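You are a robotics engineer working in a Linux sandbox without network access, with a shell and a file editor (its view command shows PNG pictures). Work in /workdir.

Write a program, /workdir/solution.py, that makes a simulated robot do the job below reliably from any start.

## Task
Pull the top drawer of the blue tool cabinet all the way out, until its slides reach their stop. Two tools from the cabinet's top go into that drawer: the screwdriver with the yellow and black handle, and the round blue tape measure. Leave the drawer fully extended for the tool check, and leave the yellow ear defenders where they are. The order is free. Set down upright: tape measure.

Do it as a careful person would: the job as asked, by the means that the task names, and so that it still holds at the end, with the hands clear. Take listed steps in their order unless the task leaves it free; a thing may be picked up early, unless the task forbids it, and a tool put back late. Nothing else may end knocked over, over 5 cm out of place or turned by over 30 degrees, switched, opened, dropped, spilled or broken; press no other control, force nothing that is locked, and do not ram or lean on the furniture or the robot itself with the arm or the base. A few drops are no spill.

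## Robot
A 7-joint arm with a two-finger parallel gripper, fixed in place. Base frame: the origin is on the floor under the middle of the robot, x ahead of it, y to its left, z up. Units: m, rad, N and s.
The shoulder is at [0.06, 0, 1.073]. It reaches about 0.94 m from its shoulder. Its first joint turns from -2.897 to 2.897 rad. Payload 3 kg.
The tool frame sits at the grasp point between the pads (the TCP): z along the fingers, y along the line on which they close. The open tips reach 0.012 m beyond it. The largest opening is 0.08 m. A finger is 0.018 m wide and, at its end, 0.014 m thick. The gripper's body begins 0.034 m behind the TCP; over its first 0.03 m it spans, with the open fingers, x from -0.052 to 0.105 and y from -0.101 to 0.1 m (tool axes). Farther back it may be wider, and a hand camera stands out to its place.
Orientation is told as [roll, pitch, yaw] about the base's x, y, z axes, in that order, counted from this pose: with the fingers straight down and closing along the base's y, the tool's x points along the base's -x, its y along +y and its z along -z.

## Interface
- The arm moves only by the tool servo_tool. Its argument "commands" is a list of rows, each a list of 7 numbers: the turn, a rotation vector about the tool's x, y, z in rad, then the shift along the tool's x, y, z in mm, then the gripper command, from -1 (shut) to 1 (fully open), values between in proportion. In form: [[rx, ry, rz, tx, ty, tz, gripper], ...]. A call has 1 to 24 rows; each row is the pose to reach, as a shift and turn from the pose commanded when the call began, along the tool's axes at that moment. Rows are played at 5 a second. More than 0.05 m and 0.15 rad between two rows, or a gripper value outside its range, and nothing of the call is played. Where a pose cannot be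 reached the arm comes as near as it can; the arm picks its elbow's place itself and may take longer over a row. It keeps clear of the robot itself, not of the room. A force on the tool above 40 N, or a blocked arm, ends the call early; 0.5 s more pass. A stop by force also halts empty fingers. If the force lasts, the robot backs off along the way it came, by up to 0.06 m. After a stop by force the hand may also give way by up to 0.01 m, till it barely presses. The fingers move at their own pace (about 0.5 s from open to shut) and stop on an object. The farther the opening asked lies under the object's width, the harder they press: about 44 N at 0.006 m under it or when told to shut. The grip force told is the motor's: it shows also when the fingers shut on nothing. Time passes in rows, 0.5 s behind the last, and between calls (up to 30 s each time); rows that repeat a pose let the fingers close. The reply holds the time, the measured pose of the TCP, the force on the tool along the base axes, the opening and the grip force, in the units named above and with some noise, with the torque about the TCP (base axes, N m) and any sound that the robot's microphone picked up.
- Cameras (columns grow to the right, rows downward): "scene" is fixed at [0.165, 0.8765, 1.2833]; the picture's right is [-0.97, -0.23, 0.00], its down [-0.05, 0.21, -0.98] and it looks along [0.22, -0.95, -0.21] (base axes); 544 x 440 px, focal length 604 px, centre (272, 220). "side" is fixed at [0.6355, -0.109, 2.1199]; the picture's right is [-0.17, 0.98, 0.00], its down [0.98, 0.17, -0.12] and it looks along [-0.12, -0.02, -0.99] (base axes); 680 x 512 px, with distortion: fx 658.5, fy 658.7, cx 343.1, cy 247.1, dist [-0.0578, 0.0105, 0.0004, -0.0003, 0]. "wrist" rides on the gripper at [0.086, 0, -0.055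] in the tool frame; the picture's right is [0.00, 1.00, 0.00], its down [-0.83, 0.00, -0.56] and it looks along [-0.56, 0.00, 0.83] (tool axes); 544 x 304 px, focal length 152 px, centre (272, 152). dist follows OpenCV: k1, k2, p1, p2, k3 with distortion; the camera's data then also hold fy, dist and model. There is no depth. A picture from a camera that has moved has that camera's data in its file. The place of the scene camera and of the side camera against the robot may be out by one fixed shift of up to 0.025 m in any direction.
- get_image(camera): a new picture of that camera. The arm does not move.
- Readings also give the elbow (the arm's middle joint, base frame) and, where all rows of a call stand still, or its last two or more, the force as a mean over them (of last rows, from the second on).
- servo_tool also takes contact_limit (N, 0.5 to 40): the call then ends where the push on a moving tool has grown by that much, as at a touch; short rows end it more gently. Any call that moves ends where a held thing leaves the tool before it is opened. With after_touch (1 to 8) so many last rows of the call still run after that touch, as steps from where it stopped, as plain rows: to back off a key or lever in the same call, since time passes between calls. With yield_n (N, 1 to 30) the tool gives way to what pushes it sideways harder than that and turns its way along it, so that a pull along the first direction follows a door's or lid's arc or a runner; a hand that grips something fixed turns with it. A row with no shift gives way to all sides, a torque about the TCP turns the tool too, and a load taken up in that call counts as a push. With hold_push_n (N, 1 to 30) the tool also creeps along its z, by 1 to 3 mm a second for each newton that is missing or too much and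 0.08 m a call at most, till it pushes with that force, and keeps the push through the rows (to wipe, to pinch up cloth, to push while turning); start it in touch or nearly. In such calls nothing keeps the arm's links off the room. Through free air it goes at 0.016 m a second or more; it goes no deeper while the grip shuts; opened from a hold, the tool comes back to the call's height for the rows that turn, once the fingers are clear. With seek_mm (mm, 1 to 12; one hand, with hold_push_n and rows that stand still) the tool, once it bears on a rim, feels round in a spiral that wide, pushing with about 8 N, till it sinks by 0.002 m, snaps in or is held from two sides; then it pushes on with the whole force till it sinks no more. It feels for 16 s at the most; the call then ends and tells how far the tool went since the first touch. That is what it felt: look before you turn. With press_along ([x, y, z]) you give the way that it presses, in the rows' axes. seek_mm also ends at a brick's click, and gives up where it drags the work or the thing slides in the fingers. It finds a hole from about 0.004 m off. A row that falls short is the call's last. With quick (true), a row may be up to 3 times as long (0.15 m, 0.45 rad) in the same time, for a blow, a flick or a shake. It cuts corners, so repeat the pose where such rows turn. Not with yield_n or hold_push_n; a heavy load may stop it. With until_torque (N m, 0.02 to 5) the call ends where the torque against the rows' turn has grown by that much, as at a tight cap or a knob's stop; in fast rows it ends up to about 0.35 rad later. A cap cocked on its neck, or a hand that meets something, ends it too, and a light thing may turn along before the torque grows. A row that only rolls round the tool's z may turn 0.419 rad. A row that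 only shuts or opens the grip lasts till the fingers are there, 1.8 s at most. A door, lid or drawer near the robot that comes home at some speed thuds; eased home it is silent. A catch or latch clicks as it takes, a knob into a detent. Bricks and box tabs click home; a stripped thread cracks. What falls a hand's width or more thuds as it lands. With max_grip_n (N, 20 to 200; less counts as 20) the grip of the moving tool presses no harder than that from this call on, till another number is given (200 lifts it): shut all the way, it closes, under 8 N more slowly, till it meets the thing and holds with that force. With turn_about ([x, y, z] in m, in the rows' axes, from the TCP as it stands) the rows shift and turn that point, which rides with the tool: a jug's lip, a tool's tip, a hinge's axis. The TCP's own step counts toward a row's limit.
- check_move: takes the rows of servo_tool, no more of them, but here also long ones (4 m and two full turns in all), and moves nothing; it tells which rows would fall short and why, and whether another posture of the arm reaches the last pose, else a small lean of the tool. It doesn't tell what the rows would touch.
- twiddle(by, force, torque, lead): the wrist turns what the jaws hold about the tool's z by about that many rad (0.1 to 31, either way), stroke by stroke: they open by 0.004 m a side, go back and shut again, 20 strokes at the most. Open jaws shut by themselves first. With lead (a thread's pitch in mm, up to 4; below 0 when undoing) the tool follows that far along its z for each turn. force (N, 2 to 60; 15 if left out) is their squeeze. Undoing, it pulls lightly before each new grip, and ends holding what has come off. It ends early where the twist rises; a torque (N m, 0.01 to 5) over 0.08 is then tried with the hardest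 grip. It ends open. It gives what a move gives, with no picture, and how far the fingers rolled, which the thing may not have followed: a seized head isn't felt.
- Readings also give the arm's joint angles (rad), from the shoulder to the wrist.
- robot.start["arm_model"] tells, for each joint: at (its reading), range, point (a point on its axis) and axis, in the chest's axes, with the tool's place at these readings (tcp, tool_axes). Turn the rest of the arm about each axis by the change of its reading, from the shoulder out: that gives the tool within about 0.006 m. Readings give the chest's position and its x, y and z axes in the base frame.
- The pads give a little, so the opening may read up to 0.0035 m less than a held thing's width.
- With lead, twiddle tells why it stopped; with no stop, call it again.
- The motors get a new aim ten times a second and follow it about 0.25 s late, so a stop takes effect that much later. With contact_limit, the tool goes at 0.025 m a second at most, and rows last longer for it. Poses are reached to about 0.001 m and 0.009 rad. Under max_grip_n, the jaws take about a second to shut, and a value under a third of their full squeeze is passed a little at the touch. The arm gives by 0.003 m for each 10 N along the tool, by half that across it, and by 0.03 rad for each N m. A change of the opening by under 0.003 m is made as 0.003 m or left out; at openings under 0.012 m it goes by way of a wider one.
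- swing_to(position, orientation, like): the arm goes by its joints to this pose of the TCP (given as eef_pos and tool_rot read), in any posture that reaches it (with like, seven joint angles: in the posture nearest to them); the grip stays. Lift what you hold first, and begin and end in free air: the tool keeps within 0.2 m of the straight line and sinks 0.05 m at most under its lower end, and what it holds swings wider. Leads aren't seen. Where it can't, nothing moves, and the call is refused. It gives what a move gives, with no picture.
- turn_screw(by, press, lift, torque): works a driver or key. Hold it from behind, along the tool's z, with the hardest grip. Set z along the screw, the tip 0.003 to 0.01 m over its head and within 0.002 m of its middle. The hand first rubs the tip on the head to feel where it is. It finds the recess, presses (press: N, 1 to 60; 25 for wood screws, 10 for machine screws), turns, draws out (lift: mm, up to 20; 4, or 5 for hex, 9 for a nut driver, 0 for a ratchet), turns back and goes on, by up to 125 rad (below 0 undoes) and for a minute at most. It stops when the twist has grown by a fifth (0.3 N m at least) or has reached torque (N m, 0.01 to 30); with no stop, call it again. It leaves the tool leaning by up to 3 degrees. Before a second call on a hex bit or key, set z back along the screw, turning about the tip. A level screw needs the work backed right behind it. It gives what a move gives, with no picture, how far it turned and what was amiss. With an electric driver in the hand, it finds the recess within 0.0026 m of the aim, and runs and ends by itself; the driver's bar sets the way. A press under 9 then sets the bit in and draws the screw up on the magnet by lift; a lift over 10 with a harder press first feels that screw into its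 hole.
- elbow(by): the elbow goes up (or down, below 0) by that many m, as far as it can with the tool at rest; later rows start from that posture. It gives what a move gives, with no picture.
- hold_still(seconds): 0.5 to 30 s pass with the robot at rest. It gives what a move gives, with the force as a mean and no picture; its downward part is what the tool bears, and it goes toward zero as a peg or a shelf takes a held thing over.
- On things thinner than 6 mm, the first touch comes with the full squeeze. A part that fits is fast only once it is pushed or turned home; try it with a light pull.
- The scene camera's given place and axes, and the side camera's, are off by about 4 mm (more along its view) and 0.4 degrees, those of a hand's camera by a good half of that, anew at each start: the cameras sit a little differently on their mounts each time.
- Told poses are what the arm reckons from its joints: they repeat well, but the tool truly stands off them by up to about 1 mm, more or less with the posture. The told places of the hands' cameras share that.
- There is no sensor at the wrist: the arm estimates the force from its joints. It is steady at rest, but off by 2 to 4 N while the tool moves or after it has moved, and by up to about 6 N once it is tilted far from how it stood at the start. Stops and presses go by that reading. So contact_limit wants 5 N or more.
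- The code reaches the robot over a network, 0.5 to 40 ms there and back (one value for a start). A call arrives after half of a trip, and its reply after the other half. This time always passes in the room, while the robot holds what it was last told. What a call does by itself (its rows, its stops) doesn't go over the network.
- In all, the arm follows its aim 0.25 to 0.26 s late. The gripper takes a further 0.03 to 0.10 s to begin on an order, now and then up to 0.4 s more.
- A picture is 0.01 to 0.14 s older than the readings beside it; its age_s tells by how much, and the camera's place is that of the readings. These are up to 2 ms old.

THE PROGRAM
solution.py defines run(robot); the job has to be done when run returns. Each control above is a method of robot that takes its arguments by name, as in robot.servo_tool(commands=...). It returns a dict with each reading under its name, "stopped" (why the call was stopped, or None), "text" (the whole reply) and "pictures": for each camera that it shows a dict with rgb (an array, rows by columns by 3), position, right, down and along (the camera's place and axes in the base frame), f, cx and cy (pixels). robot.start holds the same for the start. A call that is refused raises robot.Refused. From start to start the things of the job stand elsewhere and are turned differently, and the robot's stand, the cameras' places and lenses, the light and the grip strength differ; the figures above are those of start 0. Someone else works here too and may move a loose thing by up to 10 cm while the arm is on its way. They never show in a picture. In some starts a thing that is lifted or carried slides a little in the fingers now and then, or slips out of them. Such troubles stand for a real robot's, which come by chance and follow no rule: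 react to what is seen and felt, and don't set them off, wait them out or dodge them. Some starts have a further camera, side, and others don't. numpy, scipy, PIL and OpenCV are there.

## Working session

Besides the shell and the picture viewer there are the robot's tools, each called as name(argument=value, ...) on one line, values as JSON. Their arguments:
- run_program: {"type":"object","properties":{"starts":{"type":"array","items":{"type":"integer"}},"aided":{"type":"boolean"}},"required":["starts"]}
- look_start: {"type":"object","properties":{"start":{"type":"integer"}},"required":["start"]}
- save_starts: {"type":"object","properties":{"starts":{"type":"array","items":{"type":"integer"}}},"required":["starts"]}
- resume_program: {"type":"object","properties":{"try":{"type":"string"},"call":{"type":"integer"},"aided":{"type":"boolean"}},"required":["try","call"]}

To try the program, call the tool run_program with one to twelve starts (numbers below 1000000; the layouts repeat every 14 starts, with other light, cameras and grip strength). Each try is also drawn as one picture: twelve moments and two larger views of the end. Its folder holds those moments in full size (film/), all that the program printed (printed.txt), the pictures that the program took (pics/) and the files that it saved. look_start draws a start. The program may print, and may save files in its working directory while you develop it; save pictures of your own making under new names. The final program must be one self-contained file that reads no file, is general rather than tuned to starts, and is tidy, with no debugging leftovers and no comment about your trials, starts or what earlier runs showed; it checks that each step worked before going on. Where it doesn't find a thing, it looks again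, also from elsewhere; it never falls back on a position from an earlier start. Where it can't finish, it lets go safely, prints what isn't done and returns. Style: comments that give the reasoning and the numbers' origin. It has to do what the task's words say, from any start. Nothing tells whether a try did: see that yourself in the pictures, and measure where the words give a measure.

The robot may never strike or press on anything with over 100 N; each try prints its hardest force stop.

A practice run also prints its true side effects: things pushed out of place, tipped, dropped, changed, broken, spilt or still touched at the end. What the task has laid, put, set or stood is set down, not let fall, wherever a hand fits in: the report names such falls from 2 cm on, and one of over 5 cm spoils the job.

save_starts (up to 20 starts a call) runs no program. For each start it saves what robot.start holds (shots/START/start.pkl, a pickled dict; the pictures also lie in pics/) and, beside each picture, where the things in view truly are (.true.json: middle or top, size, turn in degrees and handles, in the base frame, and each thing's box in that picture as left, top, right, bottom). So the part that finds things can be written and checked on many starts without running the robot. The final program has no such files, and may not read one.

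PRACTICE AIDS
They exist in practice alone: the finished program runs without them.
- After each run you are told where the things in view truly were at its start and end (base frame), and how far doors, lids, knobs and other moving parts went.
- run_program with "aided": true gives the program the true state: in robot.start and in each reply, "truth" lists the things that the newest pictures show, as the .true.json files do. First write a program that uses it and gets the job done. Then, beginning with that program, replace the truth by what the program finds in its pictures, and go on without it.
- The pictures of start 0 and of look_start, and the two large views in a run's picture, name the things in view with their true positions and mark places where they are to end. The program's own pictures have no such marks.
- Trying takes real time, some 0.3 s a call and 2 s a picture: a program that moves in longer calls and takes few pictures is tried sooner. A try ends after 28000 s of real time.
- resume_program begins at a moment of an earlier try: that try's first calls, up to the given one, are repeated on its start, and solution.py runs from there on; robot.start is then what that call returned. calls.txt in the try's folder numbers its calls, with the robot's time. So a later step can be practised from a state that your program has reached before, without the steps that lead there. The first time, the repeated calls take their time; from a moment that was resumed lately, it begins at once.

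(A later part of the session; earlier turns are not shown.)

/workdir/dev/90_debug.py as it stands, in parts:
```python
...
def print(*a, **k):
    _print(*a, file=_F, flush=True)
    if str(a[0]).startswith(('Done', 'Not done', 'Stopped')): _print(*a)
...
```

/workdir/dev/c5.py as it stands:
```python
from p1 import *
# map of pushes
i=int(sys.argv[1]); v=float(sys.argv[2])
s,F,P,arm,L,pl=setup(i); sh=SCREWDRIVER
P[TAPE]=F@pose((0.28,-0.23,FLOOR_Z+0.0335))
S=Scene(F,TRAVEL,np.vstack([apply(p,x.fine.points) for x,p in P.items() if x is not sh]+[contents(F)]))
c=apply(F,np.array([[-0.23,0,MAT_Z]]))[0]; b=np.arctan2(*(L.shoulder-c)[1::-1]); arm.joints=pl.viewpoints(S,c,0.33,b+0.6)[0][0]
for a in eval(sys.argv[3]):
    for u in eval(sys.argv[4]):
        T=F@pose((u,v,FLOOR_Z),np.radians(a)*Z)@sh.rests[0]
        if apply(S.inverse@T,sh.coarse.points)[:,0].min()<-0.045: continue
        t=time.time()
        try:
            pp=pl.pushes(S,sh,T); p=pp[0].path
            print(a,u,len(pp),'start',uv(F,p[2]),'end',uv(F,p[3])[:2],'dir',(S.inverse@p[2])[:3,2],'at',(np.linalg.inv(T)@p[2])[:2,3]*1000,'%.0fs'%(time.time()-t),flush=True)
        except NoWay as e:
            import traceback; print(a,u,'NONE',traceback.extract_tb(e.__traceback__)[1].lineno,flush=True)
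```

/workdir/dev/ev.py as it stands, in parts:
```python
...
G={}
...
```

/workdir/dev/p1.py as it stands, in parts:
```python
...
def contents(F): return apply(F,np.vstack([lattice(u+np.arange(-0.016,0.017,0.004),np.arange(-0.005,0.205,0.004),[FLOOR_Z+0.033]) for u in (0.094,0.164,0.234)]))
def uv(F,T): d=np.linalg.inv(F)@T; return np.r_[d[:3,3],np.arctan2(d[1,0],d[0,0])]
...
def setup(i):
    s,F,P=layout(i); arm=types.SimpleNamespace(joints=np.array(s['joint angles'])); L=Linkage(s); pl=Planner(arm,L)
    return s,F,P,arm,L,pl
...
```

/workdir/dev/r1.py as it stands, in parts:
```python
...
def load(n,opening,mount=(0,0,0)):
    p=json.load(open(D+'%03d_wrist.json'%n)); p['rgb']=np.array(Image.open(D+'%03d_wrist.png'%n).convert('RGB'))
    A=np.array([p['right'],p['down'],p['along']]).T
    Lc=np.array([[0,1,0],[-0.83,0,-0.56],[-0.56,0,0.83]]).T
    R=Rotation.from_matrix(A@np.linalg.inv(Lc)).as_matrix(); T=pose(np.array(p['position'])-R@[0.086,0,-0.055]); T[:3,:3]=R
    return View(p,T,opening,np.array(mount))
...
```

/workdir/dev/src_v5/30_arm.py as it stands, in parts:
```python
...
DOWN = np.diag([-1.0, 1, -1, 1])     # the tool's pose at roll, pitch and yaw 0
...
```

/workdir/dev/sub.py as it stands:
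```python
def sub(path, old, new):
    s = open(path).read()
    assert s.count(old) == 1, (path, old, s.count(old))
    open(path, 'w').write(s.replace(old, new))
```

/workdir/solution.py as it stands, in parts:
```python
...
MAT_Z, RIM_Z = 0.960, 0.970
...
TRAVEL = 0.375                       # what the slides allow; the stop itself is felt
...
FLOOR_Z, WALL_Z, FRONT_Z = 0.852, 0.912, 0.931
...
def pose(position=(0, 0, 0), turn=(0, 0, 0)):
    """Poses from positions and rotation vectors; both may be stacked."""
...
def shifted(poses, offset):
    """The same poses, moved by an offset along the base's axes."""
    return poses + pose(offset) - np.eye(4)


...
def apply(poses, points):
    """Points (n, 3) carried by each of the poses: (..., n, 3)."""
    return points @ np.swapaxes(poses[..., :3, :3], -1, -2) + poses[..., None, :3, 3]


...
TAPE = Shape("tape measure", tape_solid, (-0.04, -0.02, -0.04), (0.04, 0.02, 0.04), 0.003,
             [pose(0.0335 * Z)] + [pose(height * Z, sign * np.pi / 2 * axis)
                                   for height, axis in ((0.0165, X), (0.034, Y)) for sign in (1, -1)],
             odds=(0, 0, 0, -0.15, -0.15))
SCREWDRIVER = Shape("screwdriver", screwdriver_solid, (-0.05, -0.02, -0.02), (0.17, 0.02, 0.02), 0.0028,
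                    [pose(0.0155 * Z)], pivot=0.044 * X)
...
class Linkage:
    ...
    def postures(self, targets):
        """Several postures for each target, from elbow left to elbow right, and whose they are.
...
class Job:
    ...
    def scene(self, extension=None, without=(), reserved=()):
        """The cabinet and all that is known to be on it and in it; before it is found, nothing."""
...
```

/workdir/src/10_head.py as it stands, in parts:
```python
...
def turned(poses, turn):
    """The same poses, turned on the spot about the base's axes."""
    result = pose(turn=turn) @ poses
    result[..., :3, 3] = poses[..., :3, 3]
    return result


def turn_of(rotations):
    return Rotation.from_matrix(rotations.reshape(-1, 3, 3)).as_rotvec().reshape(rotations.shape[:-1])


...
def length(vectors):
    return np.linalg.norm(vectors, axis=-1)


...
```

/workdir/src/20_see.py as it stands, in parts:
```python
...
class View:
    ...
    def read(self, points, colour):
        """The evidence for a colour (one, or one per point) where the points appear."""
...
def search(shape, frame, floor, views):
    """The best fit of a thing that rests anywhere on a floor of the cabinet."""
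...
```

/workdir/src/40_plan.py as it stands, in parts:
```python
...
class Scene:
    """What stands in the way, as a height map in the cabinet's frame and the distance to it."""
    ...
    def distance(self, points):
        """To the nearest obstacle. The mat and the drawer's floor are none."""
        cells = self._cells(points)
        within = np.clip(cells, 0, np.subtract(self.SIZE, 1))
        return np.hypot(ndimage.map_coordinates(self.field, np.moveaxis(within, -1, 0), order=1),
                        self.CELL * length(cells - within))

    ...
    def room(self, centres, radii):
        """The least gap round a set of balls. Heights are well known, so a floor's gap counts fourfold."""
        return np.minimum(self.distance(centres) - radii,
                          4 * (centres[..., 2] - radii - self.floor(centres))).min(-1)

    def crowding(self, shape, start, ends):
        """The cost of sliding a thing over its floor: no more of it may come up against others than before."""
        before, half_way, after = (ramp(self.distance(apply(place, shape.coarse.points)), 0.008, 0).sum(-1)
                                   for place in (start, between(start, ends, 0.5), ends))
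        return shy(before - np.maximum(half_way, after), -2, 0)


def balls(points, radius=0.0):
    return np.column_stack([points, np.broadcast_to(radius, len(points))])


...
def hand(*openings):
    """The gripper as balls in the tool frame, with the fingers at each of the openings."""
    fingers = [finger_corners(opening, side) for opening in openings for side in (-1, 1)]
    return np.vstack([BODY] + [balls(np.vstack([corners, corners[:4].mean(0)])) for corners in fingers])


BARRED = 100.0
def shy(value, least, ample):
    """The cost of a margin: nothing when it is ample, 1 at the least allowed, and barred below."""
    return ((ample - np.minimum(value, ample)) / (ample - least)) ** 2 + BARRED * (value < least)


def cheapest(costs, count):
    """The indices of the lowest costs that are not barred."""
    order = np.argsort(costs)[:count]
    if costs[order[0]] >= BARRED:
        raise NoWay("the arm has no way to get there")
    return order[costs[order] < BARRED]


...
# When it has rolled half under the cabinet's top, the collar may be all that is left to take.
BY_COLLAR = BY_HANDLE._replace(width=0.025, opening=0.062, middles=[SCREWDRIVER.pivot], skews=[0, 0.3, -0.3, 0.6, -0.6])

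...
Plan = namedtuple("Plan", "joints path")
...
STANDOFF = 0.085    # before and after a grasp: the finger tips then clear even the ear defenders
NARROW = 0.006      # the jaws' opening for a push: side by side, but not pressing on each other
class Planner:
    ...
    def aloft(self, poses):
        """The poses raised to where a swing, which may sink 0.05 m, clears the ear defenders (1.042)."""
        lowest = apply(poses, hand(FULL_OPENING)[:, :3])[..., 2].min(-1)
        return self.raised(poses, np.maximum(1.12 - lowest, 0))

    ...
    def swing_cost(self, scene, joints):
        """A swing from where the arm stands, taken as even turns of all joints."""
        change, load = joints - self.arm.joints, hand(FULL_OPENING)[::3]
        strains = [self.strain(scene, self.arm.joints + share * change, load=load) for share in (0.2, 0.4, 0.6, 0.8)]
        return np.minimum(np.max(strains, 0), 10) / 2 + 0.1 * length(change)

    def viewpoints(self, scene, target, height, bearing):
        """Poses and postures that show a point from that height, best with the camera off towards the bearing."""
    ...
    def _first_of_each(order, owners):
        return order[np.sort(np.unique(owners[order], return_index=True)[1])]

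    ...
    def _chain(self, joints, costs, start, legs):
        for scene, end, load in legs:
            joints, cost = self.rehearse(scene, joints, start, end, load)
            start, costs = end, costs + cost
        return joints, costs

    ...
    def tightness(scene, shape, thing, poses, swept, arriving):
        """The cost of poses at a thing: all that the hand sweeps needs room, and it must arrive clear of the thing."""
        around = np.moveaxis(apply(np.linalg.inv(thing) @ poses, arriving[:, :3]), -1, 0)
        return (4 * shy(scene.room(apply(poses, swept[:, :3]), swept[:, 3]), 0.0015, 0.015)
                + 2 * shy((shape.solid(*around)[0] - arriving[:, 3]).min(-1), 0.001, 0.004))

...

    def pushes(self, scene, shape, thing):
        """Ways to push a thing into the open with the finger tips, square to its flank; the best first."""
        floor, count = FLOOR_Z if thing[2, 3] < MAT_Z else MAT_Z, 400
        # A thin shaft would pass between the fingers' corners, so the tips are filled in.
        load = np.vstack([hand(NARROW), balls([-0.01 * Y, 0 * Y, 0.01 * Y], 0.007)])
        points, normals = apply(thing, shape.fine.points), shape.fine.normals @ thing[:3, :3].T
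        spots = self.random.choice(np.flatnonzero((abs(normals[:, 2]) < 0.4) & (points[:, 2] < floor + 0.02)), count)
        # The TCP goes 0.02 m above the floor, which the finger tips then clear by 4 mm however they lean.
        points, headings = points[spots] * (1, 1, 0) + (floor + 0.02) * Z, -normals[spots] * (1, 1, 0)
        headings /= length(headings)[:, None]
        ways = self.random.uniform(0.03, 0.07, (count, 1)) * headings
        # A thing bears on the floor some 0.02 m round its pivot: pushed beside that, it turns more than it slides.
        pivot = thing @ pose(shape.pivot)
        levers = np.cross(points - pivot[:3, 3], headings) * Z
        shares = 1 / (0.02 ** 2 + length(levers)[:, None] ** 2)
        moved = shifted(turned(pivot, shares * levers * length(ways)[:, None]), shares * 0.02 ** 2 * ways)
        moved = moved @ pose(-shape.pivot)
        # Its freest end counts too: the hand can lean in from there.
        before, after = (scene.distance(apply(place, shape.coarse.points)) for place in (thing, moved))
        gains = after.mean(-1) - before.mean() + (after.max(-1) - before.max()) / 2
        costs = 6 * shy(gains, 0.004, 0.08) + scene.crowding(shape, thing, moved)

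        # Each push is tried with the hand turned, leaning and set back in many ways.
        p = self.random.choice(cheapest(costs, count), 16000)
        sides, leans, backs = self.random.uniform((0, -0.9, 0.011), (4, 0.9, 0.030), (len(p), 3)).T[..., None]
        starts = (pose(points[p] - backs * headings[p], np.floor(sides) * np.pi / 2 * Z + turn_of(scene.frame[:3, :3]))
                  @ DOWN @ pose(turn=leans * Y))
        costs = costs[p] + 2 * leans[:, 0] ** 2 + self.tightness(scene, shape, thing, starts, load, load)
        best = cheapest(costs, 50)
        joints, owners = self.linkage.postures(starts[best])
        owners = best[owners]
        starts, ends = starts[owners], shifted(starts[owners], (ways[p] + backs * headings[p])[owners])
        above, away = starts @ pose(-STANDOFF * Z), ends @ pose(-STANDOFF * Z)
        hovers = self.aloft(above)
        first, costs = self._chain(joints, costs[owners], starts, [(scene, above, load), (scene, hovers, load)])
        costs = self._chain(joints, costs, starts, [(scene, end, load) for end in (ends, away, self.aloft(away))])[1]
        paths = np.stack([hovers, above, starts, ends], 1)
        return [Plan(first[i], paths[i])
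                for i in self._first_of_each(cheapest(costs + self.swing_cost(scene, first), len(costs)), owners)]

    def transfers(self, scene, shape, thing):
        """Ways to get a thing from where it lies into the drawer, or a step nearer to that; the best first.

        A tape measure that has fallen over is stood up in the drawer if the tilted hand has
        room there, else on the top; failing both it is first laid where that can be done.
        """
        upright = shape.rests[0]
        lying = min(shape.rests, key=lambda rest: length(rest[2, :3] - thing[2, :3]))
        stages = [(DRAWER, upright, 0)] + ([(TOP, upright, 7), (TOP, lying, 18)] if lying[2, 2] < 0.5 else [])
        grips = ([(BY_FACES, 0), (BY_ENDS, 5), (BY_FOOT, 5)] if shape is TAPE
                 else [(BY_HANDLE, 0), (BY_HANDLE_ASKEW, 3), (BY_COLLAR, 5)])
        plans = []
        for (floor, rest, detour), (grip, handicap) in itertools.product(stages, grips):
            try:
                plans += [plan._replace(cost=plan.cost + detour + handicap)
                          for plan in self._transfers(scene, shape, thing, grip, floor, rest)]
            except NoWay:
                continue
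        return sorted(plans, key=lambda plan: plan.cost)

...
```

```bash
cd /workdir && cat > /tmp/e.py <<'EOF'
import sys,re; sys.path.insert(0, 'dev')
from sub import sub
sub('src/40_plan.py', """        costs = costs[p] + 2 * leans[:, 0] ** 2 + self.tightness(scene, shape, thing, starts, load, load)
        best = cheapest(costs, 50)
        joints, owners = self.linkage.postures(starts[best])
        owners = best[owners]
        starts, ends = starts[owners], shifted(starts[owners], (ways[p] + backs * headings[p])[owners])
""", """        ends = shifted(starts, ways[p] + backs * headings[p])
        costs = (costs[p] + 2 * leans[:, 0] ** 2 + self.tightness(scene, shape, thing, starts, load, load)
                 + 2 * shy(scene.room(apply(ends, load[:, :3]), load[:, 3]), 0.004, 0.022))
        best = cheapest(costs, 50)
        joints, owners = self.linkage.postures(starts[best])
        owners = best[owners]
        starts, ends = starts[owners], ends[owners]
""")
sub('src/40_plan.py', """        costs = 6 * shy(gains, 0.004, 0.08) + scene.crowding(shape, thing, moved)
""", """        costs = (6 * shy(gains, 0.004, 0.08) + scene.crowding(shape, thing, moved)
                 + shy(scene.distance(points + ways) - scene.distance(points), 0, 0.02))
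""")
EOF
python /tmp/e.py && cat src/*.py dev/90_debug.py dev/93_push.py > solution.py && cd dev && (python c5.py 12 -0.1 "(-105,-90,-75,-60)" "(0.02,0.03,0.04,0.05,0.065)" > o_a.txt & python c5.py 12 -0.18 "(60,75,90,105)" "(0.02,0.03,0.04,0.05,0.065)" > o_b.txt; wait; cat o_a.txt o_b.txt)
```

```text
-105 0.02 NONE 1002
-105 0.03 NONE 1002
-105 0.04 1 start [ 0.06 -0.03  0.87  0.  ] end [ 0.05 -0.09] dir [-0.2   0.   -0.98] at [-71.2    3.79] 1s
-105 0.05 13 start [ 0.07 -0.04  0.87  0.  ] end [ 0.06 -0.11] dir [-0.15  0.   -0.99] at [-69.04   7.18] 1s
-105 0.065 47 start [ 0.06 -0.04  0.87  0.  ] end [ 0.1  -0.11] dir [-0.16  0.   -0.99] at [-59.21 -25.32] 2s
-90 0.02 NONE 1002
-90 0.03 NONE 1002
-90 0.04 11 start [ 0.02 -0.18  0.87  0.  ] end [ 0.08 -0.18] dir [-0.54  0.   -0.84] at [ 81.66 -17.08] 1s
-90 0.05 29 start [ 0.06 -0.03  0.87  0.  ] end [ 0.06 -0.08] dir [-0.13  0.   -0.99] at [-68.04   7.18] 1s
-90 0.065 33 start [ 0.04 -0.13  0.87  0.  ] end [ 0.1  -0.13] dir [-0.45  0.   -0.89] at [ 31.77 -28.27] 2s
-75 0.02 8 start [ 0.03 -0.19  0.87  0.  ] end [ 0.1  -0.18] dir [-0.43  0.   -0.9 ] at [ 93.5  -14.89] 1s
-75 0.03 12 start [ 0.03 -0.18  0.87  0.  ] end [ 0.1  -0.17] dir [-0.41  0.   -0.91] at [ 81.66 -17.37] 1s
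-75 0.04 31 start [ 0.04 -0.18  0.87  0.  ] end [ 0.1  -0.16] dir [-0.36  0.   -0.93] at [ 77.71 -17.56] 1s
-75 0.05 37 start [ 0.04 -0.16  0.87  0.  ] end [ 0.09 -0.14] dir [-0.41  0.   -0.91] at [ 55.05 -29.4 ] 1s
-75 0.065 43 start [ 0.04 -0.15  0.87  0.  ] end [ 0.1  -0.13] dir [-0.35  0.   -0.94] at [ 38.54 -32.03] 2s
-60 0.02 16 start [ 0.04 -0.19  0.87  0.  ] end [ 0.11 -0.15] dir [-0.35  0.   -0.94] at [ 85.61 -22.67] 1s
-60 0.03 40 start [ 0.06 -0.18  0.87  0.  ] end [ 0.1  -0.16] dir [-0.21  0.   -0.98] at [ 85.61 -18.92] 1s
-60 0.04 46 start [ 0.06 -0.18  0.87  0.  ] end [ 0.11 -0.15] dir [-0.23  0.   -0.97] at [ 77.71 -25.22] 1s
-60 0.05 49 start [ 0.05 -0.16  0.87  0.  ] end [ 0.09 -0.13] dir [-0.34  0.   -0.94] at [ 53.43 -35.58] 1s
-60 0.065 50 start [ 0.06 -0.15  0.87  0.  ] end [ 0.11 -0.13] dir [-0.2   0.   -0.98] at [ 40.64 -34.67] 1s
60 0.02 49 start [ 0.07 -0.05  0.87  0.  ] end [ 0.14 -0.09] dir [-0.06  0.   -1.  ] at [139.15  17.43] 2s
60 0.03 47 start [ 0.06 -0.08  0.87  0.  ] end [ 0.13 -0.11] dir [-0.09  0.   -1.  ] at [105.34  22.09] 1s
60 0.04 46 start [ 0.03 -0.12  0.87  0.  ] end [ 0.09 -0.16] dir [-0.45  0.   -0.89] at [51.79 36.18] 1s
60 0.05 50 start [ 0.05 -0.12  0.87  0.  ] end [ 0.1  -0.16] dir [-0.28  0.   -0.96] at [53.43 33.5 ] 1s
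60 0.065 50 start [ 0.06 -0.12  0.87  0.  ] end [ 0.11 -0.16] dir [-0.2   0.   -0.98] at [49.23 36.16] 1s
75 0.02 5 start [ 0.04 -0.03  0.87  0.  ] end [ 0.12 -0.05] dir [-0.25  0.   -0.97] at [153.09  16.26] 1s
75 0.03 20 start [ 0.05 -0.04  0.87  0.  ] end [ 0.11 -0.05] dir [-0.21  0.   -0.98] at [143.1   15.46] 1s
75 0.04 47 start [ 0.05 -0.08  0.87  0.  ] end [ 0.12 -0.1 ] dir [-0.2   0.   -0.98] at [101.4   15.58] 2s
75 0.05 36 start [ 0.03 -0.12  0.87  0.  ] end [ 0.09 -0.14] dir [-0.45  0.   -0.89] at [52.43 31.37] 1s
75 0.065 44 start [ 0.05 -0.12  0.87  0.  ] end [ 0.11 -0.15] dir [-0.26  0.   -0.97] at [54.29 30.19] 2s
90 0.02 NONE 1002
90 0.03 NONE 1002
90 0.04 NONE 1002
90 0.05 25 start [ 0.02 -0.14  0.87  0.  ] end [ 0.08 -0.14] dir [-0.54  0.   -0.84] at [38.11 30.53] 1s
90 0.065 37 start [ 0.04 -0.15  0.87  0.  ] end [ 0.09 -0.16] dir [-0.42  0.   -0.91] at [33.39 29.56] 2s
105 0.02 NONE 1002
105 0.03 NONE 1002
105 0.04 NONE 1002
105 0.05 1 start [ 0.02 -0.18  0.87  0.  ] end [ 0.08 -0.17] dir [-0.56  0.   -0.83] at [ 8.19 30.34] 1s
105 0.065 43 start [ 0.03 -0.18  0.87  0.  ] end [ 0.09 -0.17] dir [-0.42  0.   -0.91] at [11.19 31.21] 1s
```

```bash
cd /workdir && cat > /tmp/e.py <<'EOF'
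import sys,re; sys.path.insert(0, 'dev')
from sub import sub
sub('src/40_plan.py', "scene.distance(points), 0, 0.02))", "scene.distance(points), 0.008, 0.03))")
EOF
python /tmp/e.py && cat src/*.py dev/90_debug.py dev/93_push.py > solution.py && cd dev && cat > c7.py <<'EOF'
from p1 import *
# anywhere in the drawer
kind=sys.argv[1]; n=int(sys.argv[2]); cnt={}
def name(g): return [k for k,v in G.items() if v is g][0]
for i in map(int,sys.argv[3:]):
    rng=np.random.default_rng(i+50)
    s,F,P,arm,L,pl=setup(i)
    sh=SCREWDRIVER if kind=='driver' else TAPE
    if sh is SCREWDRIVER: P[TAPE]=F@pose((0.28,-0.23,FLOOR_Z+0.0335))
    S=Scene(F,TRAVEL,np.vstack([apply(p,x.fine.points) for x,p in P.items() if x is not sh]+[contents(F)]))
    c=apply(F,np.array([[-0.23,0,MAT_Z]]))[0]; b=np.arctan2(*(L.shoulder-c)[1::-1]); arm.joints=pl.viewpoints(S,c,0.33,b+0.6)[0][0]
    k=0
    while k<n:
        r=rng.integers(3) if sh is TAPE else 0
        T=F@pose((rng.uniform(0.0,0.34)*rng.choice([0.3,1]),rng.uniform(-0.28,0.05),FLOOR_Z),rng.random()*7*Z)@sh.rests[r]
        q=apply(T,sh.coarse.points); w=apply(S.inverse,q)
        if S.distance(q).min()<0.001 or w[:,0].min()<-0.045 or w[:,0].max()>0.355 or abs(w[:,1]).max()>0.3: continue
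        k+=1; t1=time.time(); tr=pl.transfers(S,sh,T)
        if tr: res=name(tr[0].grip)
        else:
            try: pl.pushes(S,sh,T); res='push'
            except NoWay: res='NONE'
            print(i,r,uv(F,T)[[0,1,3]],res,'%.0fs'%(time.time()-t1),flush=True)
        cnt[res]=cnt.get(res,0)+1
print(kind,cnt)
EOF
(timeout 560 python c7.py driver 8 0 1 3 4 5 8 9 12 > o_a.txt 2>&1 & timeout 560 python c7.py tape 5 0 1 3 4 5 8 9 12 > o_b.txt 2>&1; wait; cat o_a.txt o_b.txt)
```

```text
0 0 [ 0.06 -0.05 -1.5 ] push 3s
0 0 [ 0.01 -0.08  1.88] NONE 2s
1 0 [ 0.04 -0.25  1.19] push 3s
1 0 [ 0.01 -0.16  1.74] NONE 3s
1 0 [ 0.04 -0.1  -1.34] push 3s
3 0 [ 0.02  0.02 -1.35] push 3s
3 0 [ 0.05  0.04 -1.12] NONE 2s
3 0 [ 0.16 -0.26  0.  ] NONE 3s
4 0 [ 0.03 -0.13 -1.61] NONE 2s
4 0 [ 0.02 -0.06 -1.51] NONE 2s
5 0 [ 0.01 -0.19  1.3 ] NONE 3s
5 0 [ 0.    0.01 -1.27] push 3s
8 0 [ 0.   -0.25  1.13] push 3s
8 0 [ 0.01 -0.16  0.96] push 3s
9 0 [ 0.04 -0.16  1.34] push 3s
9 0 [ 0.04 -0.02 -1.69] push 2s
9 0 [ 0.05  0.02 -1.86] NONE 2s
12 0 [ 0.07 -0.03  2.01] push 3s
driver {'BY_HANDLE_ASKEW': 7, 'BY_COLLAR': 9, 'BY_HANDLE': 30, 'push': 10, 'NONE': 8}
0 1 [ 0.03 -0.13  2.32] NONE 1s
1 2 [ 0.04 -0.25  1.19] NONE 1s
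1 1 [ 0.04 -0.09  2.4 ] NONE 1s
4 2 [ 0.05 -0.06  0.9 ] push 1s
4 2 [ 0.02 -0.03  2.7 ] NONE 1s
5 2 [ 0.05 -0.17 -2.07] NONE 2s
5 1 [ 0.05 -0.26  0.17] NONE 1s
8 1 [ 0.05 -0.18  0.97] push 1s
9 1 [ 0.01  0.01 -0.79] NONE 1s
9 2 [0.03 0.04 1.07] NONE 1s
tape {'BY_ENDS': 13, 'BY_FACES': 10, 'NONE': 8, 'BY_FOOT': 7, 'push': 2}
```

run_program(starts=[2041,2046,2049,2042,2047,2045])

```text
start 2041: the program ran to its end; ended at 699 s after 347 calls; force stops 0; side effects: none; picture: runs/036_start2041/film.png
truly, at the start (base frame, m): top tool cabinet drawer middle [0.722, 0.126, 0.872], slid to 0.0 (shut 0.0, open 0.375); flat screwdriver middle [0.671, 0.142, 0.975], turned -148.0 degrees; tape measure middle [0.745, -0.183, 0.993], turned 93.0 degrees
truly, at the end (base frame, m): top tool cabinet drawer middle [0.457, 0.392, 0.872], slid to 0.375 (shut 0.0, open 0.375); flat screwdriver middle [0.594, 0.244, 0.867], turned -168.0 degrees; top tool cabinet drawer inside top [0.52, 0.328, 0.852], turned -135.0 degrees; tape measure middle [0.682, 0.455, 0.886], turned -165.0 degrees; ear defenders middle [0.924, 0.136, 1.001], turned -25.0 degrees
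truly, parts that move: top tool cabinet drawer slides from 0 (shut) to 375 (open) mm: 0 at the start, 0 to 375 on the way, 375 at the end; second tool cabinet drawer slides from 0 (shut) to 375 (open) mm: 0 at the start, 0 to 0 on the way, 0 at the end; third tool cabinet drawer slides from 0 (shut) to 375 (open) mm: 0 at the start, 0 to 0 on the way, 0 at the end; fourth tool cabinet drawer slides from 0 (shut) to 375 (open) mm: 0 at the start, 0 to 0 on the way, 0 at the end
0 []
1 ['the screwdriver fell into the drawer and could not be taken up to be set down']

start 2046: the program ran to its end; ended at 395 s after 199 calls; force stops 0; side effects: none; picture: runs/036_start2046/film.png
truly, at the start (base frame, m): top tool cabinet drawer middle [0.722, -0.227, 0.872], slid to 0.0 (shut 0.0, open 0.375); flat screwdriver middle [0.704, -0.467, 0.975], turned 61.0 degrees; tape measure middle [0.678, -0.179, 0.993], turned -28.0 degrees
truly, at the end (base frame, m): top tool cabinet drawer middle [0.457, 0.038, 0.872], slid to 0.3749 (shut 0.0, open 0.375); flat screwdriver middle [0.646, 0.064, 0.867], turned 45.0 degrees; top tool cabinet drawer inside top [0.52, -0.025, 0.852], turned -135.0 degrees; tape measure middle [0.478, 0.108, 0.886], turned -31.0 degrees; ear defenders middle [0.929, -0.16, 1.001], turned -25.0 degrees; cross screwdriver middle [0.492, -0.139, 0.867], turned 45.0 degrees
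truly, parts that move: top tool cabinet drawer slides from 0 (shut) to 375 (open) mm: 0 at the start, 0 to 375 on the way, 374.9 at the end; second tool cabinet drawer slides from 0 (shut) to 375 (open) mm: 0 at the start, 0 to 0 on the way, 0 at the end; third tool cabinet drawer slides from 0 (shut) to 375 (open) mm: 0 at the start, 0 to 0 on the way, 0 at the end; fourth tool cabinet drawer slides from 0 (shut) to 375 (open) mm: 0 at the start, 0 to 0 on the way, 0 at the end
0 []
1 []
2 []

start 2049: the program ran to its end; ended at 657 s after 335 calls; force stops 0; side effects: none; picture: runs/036_start2049/film.png
truly, at the start (base frame, m): top tool cabinet drawer middle [0.671, 0.3, 0.872], slid to 0.0 (shut 0.0, open 0.375); flat screwdriver middle [0.777, 0.054, 0.975], turned 27.0 degrees; tape measure middle [0.605, 0.228, 0.993], turned -72.0 degrees
truly, at the end (base frame, m): top tool cabinet drawer middle [0.296, 0.3, 0.872], slid to 0.3749 (shut 0.0, open 0.375); flat screwdriver middle [0.414, 0.417, 0.864], turned 72.0 degrees; top tool cabinet drawer inside top [0.386, 0.3, 0.852], turned -90.0 degrees; tape measure middle [0.26, 0.346, 0.886], turned -1.0 degrees; cross screwdriver middle [0.446, 0.2, 0.867], turned 90.0 degrees
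truly, parts that move: top tool cabinet drawer slides from 0 (shut) to 375 (open) mm: 0 at the start, 0 to 375 on the way, 374.9 at the end; second tool cabinet drawer slides from 0 (shut) to 375 (open) mm: 0 at the start, 0 to 0 on the way, 0 at the end; third tool cabinet drawer slides from 0 (shut) to 375 (open) mm: 0 at the start, 0 to 0 on the way, 0 at the end; fourth tool cabinet drawer slides from 0 (shut) to 375 (open) mm: 0 at the start, 0 to 0 on the way, 0 at the end
0 []
1 []
2 []

start 2042: the program ran to its end; ended at 835 s after 408 calls; force stops 0; side effects: none; picture: runs/036_start2042/film.png
truly, at the start (base frame, m): top tool cabinet drawer middle [0.35, -0.621, 0.872], slid to 0.0 (shut 0.0, open 0.375); flat screwdriver middle [0.182, -0.661, 0.975], turned 65.0 degrees; tape measure middle [0.197, -0.837, 0.993], turned 4.0 degrees
truly, at the end (base frame, m): top tool cabinet drawer middle [0.35, -0.246, 0.872], slid to 0.375 (shut 0.0, open 0.375); flat screwdriver middle [0.476, -0.338, 0.859], turned 67.0 degrees; top tool cabinet drawer inside top [0.35, -0.336, 0.852], turned -180.0 degrees; tape measure middle [0.609, -0.27, 0.886], turned 89.0 degrees; cross screwdriver middle [0.25, -0.396, 0.867], turned 0.0 degrees
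truly, parts that move: top tool cabinet drawer slides from 0 (shut) to 375 (open) mm: 0 at the start, 0 to 375 on the way, 375 at the end; second tool cabinet drawer slides from 0 (shut) to 375 (open) mm: 0 at the start, 0 to 0 on the way, 0 at the end; third tool cabinet drawer slides from 0 (shut) to 375 (open) mm: 0 at the start, 0 to 0 on the way, 0 at the end; fourth tool cabinet drawer slides from 0 (shut) to 375 (open) mm: 0 at the start, 0 to 0 on the way, 0 at the end
0 []
1 []
2 []

start 2047: the program ran to its end; ended at 429 s after 215 calls; force stops 0; side effects: none; picture: runs/036_start2047/film.png
truly, at the start (base frame, m): top tool cabinet drawer middle [0.722, 0.268, 0.872], slid to 0.0 (shut 0.0, open 0.375); flat screwdriver middle [0.822, 0.023, 0.975], turned -133.0 degrees; tape measure middle [0.624, 0.169, 0.993], turned -129.0 degrees
truly, at the end (base frame, m): top tool cabinet drawer middle [0.457, 0.533, 0.872], slid to 0.375 (shut 0.0, open 0.375); flat screwdriver middle [0.593, 0.549, 0.867], turned -150.0 degrees; top tool cabinet drawer inside top [0.52, 0.47, 0.852], turned -135.0 degrees; tape measure middle [0.613, 0.421, 0.886], turned 135.0 degrees; ear defenders middle [1.0, 0.202, 1.001], turned -25.0 degrees
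truly, parts that move: top tool cabinet drawer slides from 0 (shut) to 375 (open) mm: 0 at the start, 0 to 375 on the way, 375 at the end; second tool cabinet drawer slides from 0 (shut) to 375 (open) mm: 0 at the start, 0 to 0 on the way, 0 at the end; third tool cabinet drawer slides from 0 (shut) to 375 (open) mm: 0 at the start, 0 to 0 on the way, 0 at the end; fourth tool cabinet drawer slides from 0 (shut) to 375 (open) mm: 0 at the start, 0 to 0 on the way, 0 at the end
0 []
1 []
2 []

start 2045: the program ran to its end; ended at 447 s after 223 calls; force stops 0; side effects: none; picture: runs/036_start2045/film.png
truly, at the start (base frame, m): top tool cabinet drawer middle [0.671, 0.4, 0.872], slid to 0.0 (shut 0.0, open 0.375); flat screwdriver middle [0.73, 0.146, 0.975], turned 46.0 degrees; tape measure middle [0.803, 0.297, 0.993], turned 4.0 degrees
truly, at the end (base frame, m): top tool cabinet drawer middle [0.296, 0.4, 0.872], slid to 0.375 (shut 0.0, open 0.375); flat screwdriver middle [0.411, 0.536, 0.867], turned -90.0 degrees; top tool cabinet drawer inside top [0.386, 0.4, 0.852], turned -90.0 degrees; tape measure middle [0.277, 0.461, 0.886], turned -150.0 degrees; ear defenders middle [0.714, 0.55, 1.001], turned 20.0 degrees
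truly, parts that move: top tool cabinet drawer slides from 0 (shut) to 375 (open) mm: 0 at the start, 0 to 375 on the way, 375 at the end; second tool cabinet drawer slides from 0 (shut) to 375 (open) mm: 0 at the start, 0 to 0 on the way, 0 at the end; third tool cabinet drawer slides from 0 (shut) to 375 (open) mm: 0 at the start, 0 to 0 on the way, 0 at the end; fourth tool cabinet drawer slides from 0 (shut) to 375 (open) mm: 0 at the start, 0 to 0 on the way, 0 at the end
0 []
1 []
2 []
```

```bash
cd /workdir && for s in 2041 2049 2042 2047 2045; do echo == $s; awk '/SETUP pushed/{p=4} /SETUP|push|approach|Setback|search|shut/{if(p>0){print; if($0~/shut/)p=0}}' runs/036_start$s/dbg.txt | sed 's/lift.*cost/cost/; s/ goal.*//' | cut -c1-220 | head -22; done; grep survey runs/036_start2041/dbg.txt | tail -1
```

```text
== 2041
SETUP pushed to 0.03560145454307155
    search ['ear  0.49', 'scre 0.81', 'scre -0.05', 'tape 0.41', 'tape 0.00']
Setback: the arm has no way to get there; looking again.
    search ['ear  0.51', 'scre 0.80', 'scre -0.04', 'tape 0.44', 'tape 0.00']
Setback: the arm has no way to get there; looking again.
    search ['ear  0.51', 'scre 0.79', 'scre -0.04', 'tape 0.41', 'tape 0.00']
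Setback: the arm has no way to get there; looking again.
    search ['ear  0.51', 'scre 0.80', 'scre -0.03', 'tape 0.41', 'tape 0.00']
Setback: the arm has no way to get there; looking again.
    search ['ear  0.49', 'scre 0.78', 'scre -0.03', 'tape 0.44', 'tape 0.00']
Setback: the arm has no way to get there; looking again.
    search ['ear  0.50', 'scre 0.81', 'scre -0.01', 'tape 0.43', 'tape 0.00']
== 2049
== 2042
SETUP pushed to 0.051892454998253804
    search ['ear  0.40', 'scre 0.74', 'scre 0.01', 'tape 0.41', 'tape -0.13']
  push screwdriver [0.0429, -0.0481, 0.8675, -1.3357] 41 start [0.047, -0.1352, 0.872, 0.0] end [0.0999, -0.1225, 0.872, 0.0] at [ 85.608 -16.316   4.5  ] dir [-0.398 -0.    -0.918]
    search ['ear  0.41', 'scre 0.78', 'scre -0.00', 'tape 0.41', 'tape -0.13']
  #385 approach screwdriver [ 0.396 -0.417  0.867] corr [1.935 2.231 0.   ] -0.9 dir [-0.108 -0.074 -0.991] at [44.215  0.147  1.983] cost 12.4 tilt 8/8 from [0.0741, -0.0437, 0.8675, -1.0114]
  #388 shut 0.0286
== 2047
== 2045
#347 survey ext 0.3745 [0.627 0.215] {'ear defenders': ([0.899, 0.092, 1.001], -22), 'screwdriver': ([0.655, 0.254, 0.867], -168), 'tape measure': ([0.681, 0.458, 0.885], -159)} contents 1208 cpu 210
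```

```bash
cd /workdir && cat > /tmp/e.py <<'EOF'
import sys,re; sys.path.insert(0, 'dev')
from sub import sub
s=open('src/40_plan.py').read()
a=s.index("    def pushes("); b=s.index("    def transfers(")
s=s[:a]+'''    def pushes(self, scene, shape, thing):
        """Ways to push a thing towards the front with the finger tips, square to its flank; the best first."""
        floor, count = FLOOR_Z if thing[2, 3] < MAT_Z else MAT_Z, 400
        points, normals = apply(thing, shape.fine.points), shape.fine.normals @ thing[:3, :3].T
        headings = -normals * (1, 1, 0) / np.maximum(length(normals[:, :2]), 0.1)[:, None]
        flanks = (abs(normals[:, 2]) < 0.4) & (points[:, 2] < floor + 0.028) & (headings @ scene.frame[:3, 0] > 0.15)
        spots = self.random.choice(cheapest(BARRED * ~flanks, len(flanks)), count)
        points, headings, ways = points[spots], headings[spots], self.random.uniform(0.03, 0.07, (count, 1))
        # With the TCP 0.02 m above the floor, the finger tips clear it by 4 mm however they lean.
        points[:, 2] = np.maximum(points[:, 2] + 0.005, floor + 0.02)
        # A thing bears on the floor some 0.02 m round its pivot: pushed beside that, it turns more than it slides.
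        pivot = thing @ pose(shape.pivot)
        levers = np.cross(points - pivot[:3, 3], headings) * Z
        shares = ways / (0.02 ** 2 + length(levers)[:, None] ** 2)
        moved = shifted(turned(pivot, shares * levers), shares * 0.02 ** 2 * headings) @ pose(-shape.pivot)
        # Its foremost end counts too, since the hand can lean in from there.
        before, after = (apply(scene.inverse @ place, shape.coarse.points)[..., 0] for place in (thing, moved))
        gains = after.mean(-1) - before.mean() + (after.max(-1) - before.max()) / 2
        costs = 6 * shy(gains, 0.004, 0.09) + scene.crowding(shape, thing, moved)

        # Each push is tried with the hand set square to the cabinet, leaning and set back in many ways.
        p = self.random.choice(cheapest(costs, count), 16000)
        sides, leans, backs = self.random.uniform((0, -0.9, 0.011), (4, 0.9, 0.030), (len(p), 3)).T[..., None]
        starts = (pose(points[p] - backs * headings[p], np.floor(sides) * np.pi / 2 * Z + turn_of(scene.frame[:3, :3]))
                  @ DOWN @ pose(turn=leans * Y))
        ends = shifted(starts, (ways[p] + backs) * headings[p])
        # A thin shaft would pass between the fingers' corners, so the tips are filled in.
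        load = np.vstack([hand(NARROW), balls([-0.01 * Y, 0 * Y, 0.01 * Y], 0.007)])
        costs = (costs[p] + 2 * leans[:, 0] ** 2 + self.tightness(scene, shape, thing, starts, load, load)
                 + 2 * shy(scene.room(apply(ends, load[:, :3]), load[:, 3]), 0.004, 0.022))
        best = cheapest(costs, 50)
        joints, owners = self.linkage.postures(starts[best])
        owners = best[owners]
        starts, ends = starts[owners], ends[owners]
        above, away = starts @ pose(-STANDOFF * Z), ends @ pose(-STANDOFF * Z)
        hovers = self.aloft(above)
        first, costs = self._chain(joints, costs[owners], starts, [(scene, above, load), (scene, hovers, load)])
        costs = self._chain(joints, costs, starts, [(scene, end, load) for end in (ends, away, self.aloft(away))])[1]
        paths = np.stack([hovers, above, starts, ends], 1)
        return [Plan(first[i], paths[i])
                for i in self._first_of_each(cheapest(costs + self.swing_cost(scene, first), len(costs)), owners)]

'''+s[b:]
s=s.replace("width=0.025, opening=0.062","width=0.027, opening=0.062")
open('src/40_plan.py','w').write(s)
EOF
python /tmp/e.py && cd dev && (timeout 560 python c7.py driver 8 0 1 3 4 5 8 9 12 > o_a.txt 2>&1 & timeout 560 python c7.py tape 8 0 1 3 4 5 8 9 12 > o_b.txt 2>&1; wait; cat o_a.txt o_b.txt); cd ..; grep -h -A2 "left the tool.*looking again" runs/0[12]*/dbg.txt runs/030*/dbg.txt | grep -c LYING
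```

```text
0 0 [ 0.06 -0.05 -1.5 ] push 3s
0 0 [ 0.01 -0.08  1.88] NONE 2s
1 0 [ 0.04 -0.25  1.19] push 3s
1 0 [ 0.01 -0.16  1.74] NONE 2s
1 0 [ 0.04 -0.1  -1.34] push 3s
3 0 [ 0.02  0.02 -1.35] push 3s
3 0 [ 0.05  0.04 -1.12] push 3s
3 0 [ 0.16 -0.26  0.  ] NONE 2s
4 0 [ 0.03 -0.13 -1.61] NONE 3s
4 0 [ 0.02 -0.06 -1.51] NONE 2s
5 0 [ 0.01 -0.19  1.3 ] push 3s
5 0 [ 0.    0.01 -1.27] push 3s
8 0 [ 0.   -0.25  1.13] push 3s
8 0 [ 0.01 -0.16  0.96] push 3s
9 0 [ 0.04 -0.16  1.34] push 3s
9 0 [ 0.04 -0.02 -1.69] NONE 3s
9 0 [ 0.05  0.02 -1.86] NONE 3s
12 0 [ 0.07 -0.03  2.01] push 3s
driver {'BY_HANDLE_ASKEW': 7, 'BY_COLLAR': 9, 'BY_HANDLE': 30, 'push': 11, 'NONE': 7}
0 1 [ 0.03 -0.13  2.32] NONE 1s
1 2 [ 0.04 -0.25  1.19] NONE 1s
1 1 [ 0.04 -0.09  2.4 ] NONE 1s
1 2 [ 0.08 -0.25 -2.41] NONE 1s
4 2 [ 0.05 -0.06  0.9 ] push 1s
4 2 [ 0.02 -0.03  2.7 ] NONE 1s
5 2 [ 0.05 -0.17 -2.07] push 3s
5 1 [ 0.05 -0.26  0.17] NONE 1s
8 1 [ 0.05 -0.18  0.97] push 1s
8 0 [ 0.02 -0.24  0.64] NONE 1s
9 1 [ 0.01  0.01 -0.79] NONE 1s
9 2 [0.03 0.04 1.07] NONE 1s
9 2 [ 0.06 -0.04 -0.96] push 2s
12 1 [ 0.03 -0.14  2.27] NONE 1s
tape {'BY_ENDS': 18, 'BY_FACES': 17, 'NONE': 10, 'BY_FOOT': 15, 'push': 4}
0
```

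```bash
cd /workdir && cat > dev/falls.py <<'EOF'
import glob,re,ast,numpy as np
for f in sorted(glob.glob('runs/*/dbg.txt')+glob.glob('runs/*/printed.txt')):
    L=open(f).read().splitlines(); name=None; pend=False; yaw=None
    for l in L:
        m=re.match(r'cabinet \[(.*)\] (\S+)',l)
        if m: o=np.array(m.group(1).split(),float); yaw=np.radians(float(m.group(2)))
        m=re.search(r'approach (tape measure|screwdriver)',l)
        if m: name=m.group(1)
        if 'left the tool' in l and 'stopped:' in l and name:
            m=re.search(r'at \[(.*?)\]',l); pend=np.array(m.group(1).split(','),float) if m else np.zeros(3)
        if 'survey ext' in l and pend is not False and yaw is not None:
            d=ast.literal_eval(l[l.index('{'):l.index('}')+1])
            R=np.array([[np.cos(yaw),np.sin(yaw)],[-np.sin(yaw),np.cos(yaw)]])
            if name in d:
                p,a=d[name]
                if p[2]<0.95 or (name[0]=='t' and p[2]<0.985): print(f[5:19],name[:4],'hand',(R@(pend[:2]-o)).round(2),pend[2].round(2),'->',(R@(np.array(p[:2])-o)).round(3),p[2],round((a-np.degrees(yaw)+180)%360-180))
            else: print(f[5:19],name,'not found')
            pend=False
EOF
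python dev/falls.py; ls runs/*/dbg.txt | wc -l
```

```text
009_start0/pri tape hand [-0.18  0.16] 1.06 -> [-0.243  0.18 ] 0.976 -116
009_start0/pri scre hand [ 0.17 -0.14] 0.92 -> [ 0.194 -0.132] 0.867 -150
009_start0/pri scre hand [ 0.2  -0.15] 0.89 -> [ 0.207 -0.151] 0.867 -165
009_start0/pri scre hand [ 0.2  -0.15] 0.91 -> [ 0.211 -0.146] 0.867 -165
012_start106/p tape hand [ 0.27 -0.21] 0.93 -> [ 0.267 -0.22 ] 0.885 162
012_start106/p scre hand [ 0.14 -0.15] 0.97 -> [ 0.134 -0.143] 0.867 6
012_start108/p tape hand [ 0.08 -0.18] 1.06 -> [ 0.108 -0.187] 0.885 3
012_start108/p tape hand [ 0.11 -0.18] 0.96 -> [ 0.11  -0.186] 0.885 4
012_start110/p tape hand [-0.33  0.16] 1.05 -> [-0.308  0.155] 0.976 -114
020_start117/p scre hand [ 0.19 -0.12] 0.97 -> [ 0.2   -0.119] 0.867 -151
021_start127/p scre hand [ 0.15 -0.15] 1.02 -> [ 0.144 -0.079] 0.867 -20
021_start133/p tape hand [ 0.08 -0.1 ] 1.04 -> [ 0.073 -0.104] 0.885 -179
021_start135/p scre hand [ 0.14 -0.18] 0.9 -> [ 0.129 -0.174] 0.867 1
021_start135/p scre hand [ 0.14 -0.12] 0.91 -> [ 0.13  -0.155] 0.867 -3
030_start2016/ scre hand [ 0.22 -0.18] 0.9 -> [ 0.228 -0.183] 0.867 177
030_start2016/ scre hand [ 0.22 -0.18] 0.91 -> [ 0.232 -0.183] 0.867 179
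030_start2020/ tape hand [ 0.23 -0.18] 1.04 -> [ 0.206 -0.17 ] 0.885 0
030_start2023/ tape hand [ 0.09 -0.09] 0.93 -> [ 0.089 -0.083] 0.885 -164
030_start2025/ tape hand [ 0.06 -0.04] 1.06 -> [ 0.055 -0.045] 0.886 6
032_start2024/ scre hand [ 0.17 -0.15] 0.91 -> [ 0.15  -0.142] 0.867 -29
035_start2040/ tape hand [ 0.06 -0.12] 0.95 -> [ 0.06  -0.125] 0.886 0
035_start2040/ scre hand [ 0.12 -0.08] 0.91 -> [ 0.108 -0.087] 0.867 -72
035_start2041/ scre hand [ 0.12 -0.15] 0.93 -> [ 0.048 -0.157] 0.867 5
036_start2041/ scre hand [ 0.2  -0.12] 0.92 -> [ 0.194 -0.123] 0.867 178
036_start2042/ tape hand [ 0.18 -0.25] 0.93 -> [ 0.172 -0.259] 0.886 6
036_start2042/ scre hand [ 0.15 -0.15] 0.91 -> [ 0.174 -0.185] 0.867 78
036_start2042/ scre hand [ 0.18 -0.16] 0.91 -> [ 0.174 -0.188] 0.867 78
036_start2049/ scre hand [ 0.15 -0.15] 0.98 -> [ 0.228 -0.124] 0.867 135
036_start2049/ scre hand [ 0.22 -0.12] 0.91 -> [ 0.229 -0.124] 0.867 135
54
```

```bash
cd /workdir && cat dev/92_block.py; for d in runs/*; do n=${d##*start}; if [ $((n % 14)) -eq 13 ]; then echo "== $d"; cat $d/printed.txt $d/dbg.txt 2>/dev/null | grep -E "drawn|block|q1|probe" | cut -c1-170 | tail -8; fi; done
```

```text
def run(robot):
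    job = Job(robot); arm = job.arm
    job.find_cabinet(); job.survey(0.0)
    try: job.pull_drawer()
    except Setback as e: print('SB', e)
    job.rise()
    out = job.frame[:3, 0]
    for q1 in (1.35, 0.9, 0.5, 0.1, -0.3, 2.0):
        best = None
        for v in (0.0, -0.1):
            for sgn in (1, -1):
                T = job.frame @ tool_pose((job.extension + 0.008, v, 0.922), -Z, sgn * Y)
                H = shifted(T, 0.22 * Z)
                for q3 in (-1.5, -0.7, 0.7, 1.5):
                  for q2 in (-0.5, 0.5):
                    q = np.array([[q1, q2, q3, 2.2, 0, 1.2, 0]])
                    for _ in range(40):
                        q = job.linkage.step(q, T[None], free=np.arange(7)[:, None] > 0); q = np.clip(q, job.linkage.low + 0.05, job.linkage.high - 0.05)
                    if gap(job.linkage.forward(q)[0][0], T) > 0.002: continue
                    c = job.planner.strain(Scene(pose(10 * X), 0), q)[0]
                    if best is None or c < best[0]: best = (c, q, T)
        if best is None: print('no posture', q1); continue
        c, q, T = best; H = shifted(T, 0.12 * Z)
        for s in np.linspace(0, 1, 12):
            q = job.linkage.step(q, between(T, H, s)[None])
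        print('TRY q1', q1, 'cost', c, best[1], q)
        try:
            arm.set_jaws(0.08)
            arm.swing(H, q[0]); arm.move(shifted(T, 0.04 * Z)); print('left', arm.feel(T)); arm.set_jaws(0); x0 = arm.tool
            arm.feel(shifted(arm.tool, 0.05 * out), limit=12, expected=0.05)
            d = (arm.tool[:3, 3] - x0[:3, 3]) @ out; job.extension += d
            print('RESULT q', arm.joints, 'moved %.4f' % d, 'ext', job.extension, arm.tool[:3, 3], arm.opening)
            arm.set_jaws(0.08); arm.move(shifted(arm.tool, 0.12 * Z))
            r = robot.get_image(camera='side'); print([t.get('now') for t in (r['truth']['things'] if isinstance(r['truth'], dict) else r['truth']) if 'now' in t])
        except Setback as e: print('SB', e)
        if job.extension > 0.368: break
== runs/005_start13
== runs/012_start111
== runs/013_start111
TRY q1 1.35 cost 0.04613852343683031 [[ 1.35  -0.031  0.049  2.544  0.002  0.628 -0.176]] [[ 1.351 -0.249  0.045  2.424  0.014  0.966 -0.185]]
TRY q1 0.9 cost 0.045997567371637633 [[ 0.9   -0.035  0.501  2.544  0.028  0.628 -0.195]] [[ 0.922 -0.278  0.46   2.422  0.148  0.975 -0.289]]
TRY q1 0.5 cost 0.04564543881122932 [[ 0.5   -0.049  0.904  2.544  0.065  0.629 -0.222]] [[ 0.583 -0.352  0.781  2.416  0.292  1.001 -0.402]]
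TRY q1 0.1 cost 0.04329858088256939 [[ 0.1   -0.113  1.314  2.541  0.184  0.637 -0.308]] [[ 0.363 -0.452  0.977  2.406  0.432  1.044 -0.51 ]]
TRY q1 -0.3 cost 0.03430552234341788 [[-0.3    0.245  1.664  2.529 -0.397  0.674  0.111]] [[-0.634  0.505  2.101  2.4   -0.496  1.07   0.208]]
TRY q1 2.0 cost 0.045532546179203943 [[ 2.    -0.037 -0.607  2.544 -0.035  0.628 -0.151]] [[ 1.969 -0.292 -0.552  2.42  -0.183  0.979 -0.034]]
== runs/020_start125
  #19 drawn to 0.1781 [ 1.283  0.367  0.241  2.478 -1.656  1.635 -1.881] 0.024
  #36 drawn to 0.3110 [ 0.764  0.049  0.571  2.45  -0.044  0.649 -0.202] 0.05
  #38 drawn to 0.3446 [ 0.798  0.03   0.607  2.473 -0.028  0.644 -0.145] 0.05
  #53 drawn to 0.3435 [ 0.606  0.038  0.791  2.471 -0.047  0.644 -0.136] 0.054
  #55 drawn to 0.3441 [ 0.609  0.035  0.791  2.477 -0.054  0.634 -0.129] 0.0537
== runs/022_start139
  #19 drawn to 0.1793 [ 1.319  0.372  0.211  2.47  -1.644  1.634  1.258] 0.0238
  #36 drawn to 0.3121 [ 0.742  0.052  0.595  2.454 -0.058  0.634 -0.187] 0.0539
  #38 drawn to 0.3420 [ 0.773  0.035  0.627  2.473 -0.049  0.63  -0.133] 0.0539
  #53 drawn to 0.3435 [ 0.908  0.033  0.492  2.47  -0.035  0.637 -0.143] 0.0539
  #55 drawn to 0.3434 [ 0.904  0.031  0.496  2.473 -0.042  0.628 -0.136] 0.0539
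== runs/030_start2015
  #19 drawn to 0.1786 [ 1.286  0.363  0.243  2.48  -1.648  1.637 -1.883] 0.0238
  #36 drawn to 0.3125 [ 0.764  0.061  0.571  2.457 -0.063  0.632 -0.183] 0.0539
  #38 drawn to 0.3414 [ 0.794  0.045  0.602  2.477 -0.049  0.627 -0.134] 0.054
  #53 drawn to 0.3425 [ 0.593  0.049  0.801  2.484 -0.059  0.618 -0.129] 0.0539
  #55 drawn to 0.3423 [ 0.595  0.049  0.799  2.484 -0.061  0.616 -0.127] 0.0539
== runs/031_start2029
== runs/033_start2043
```

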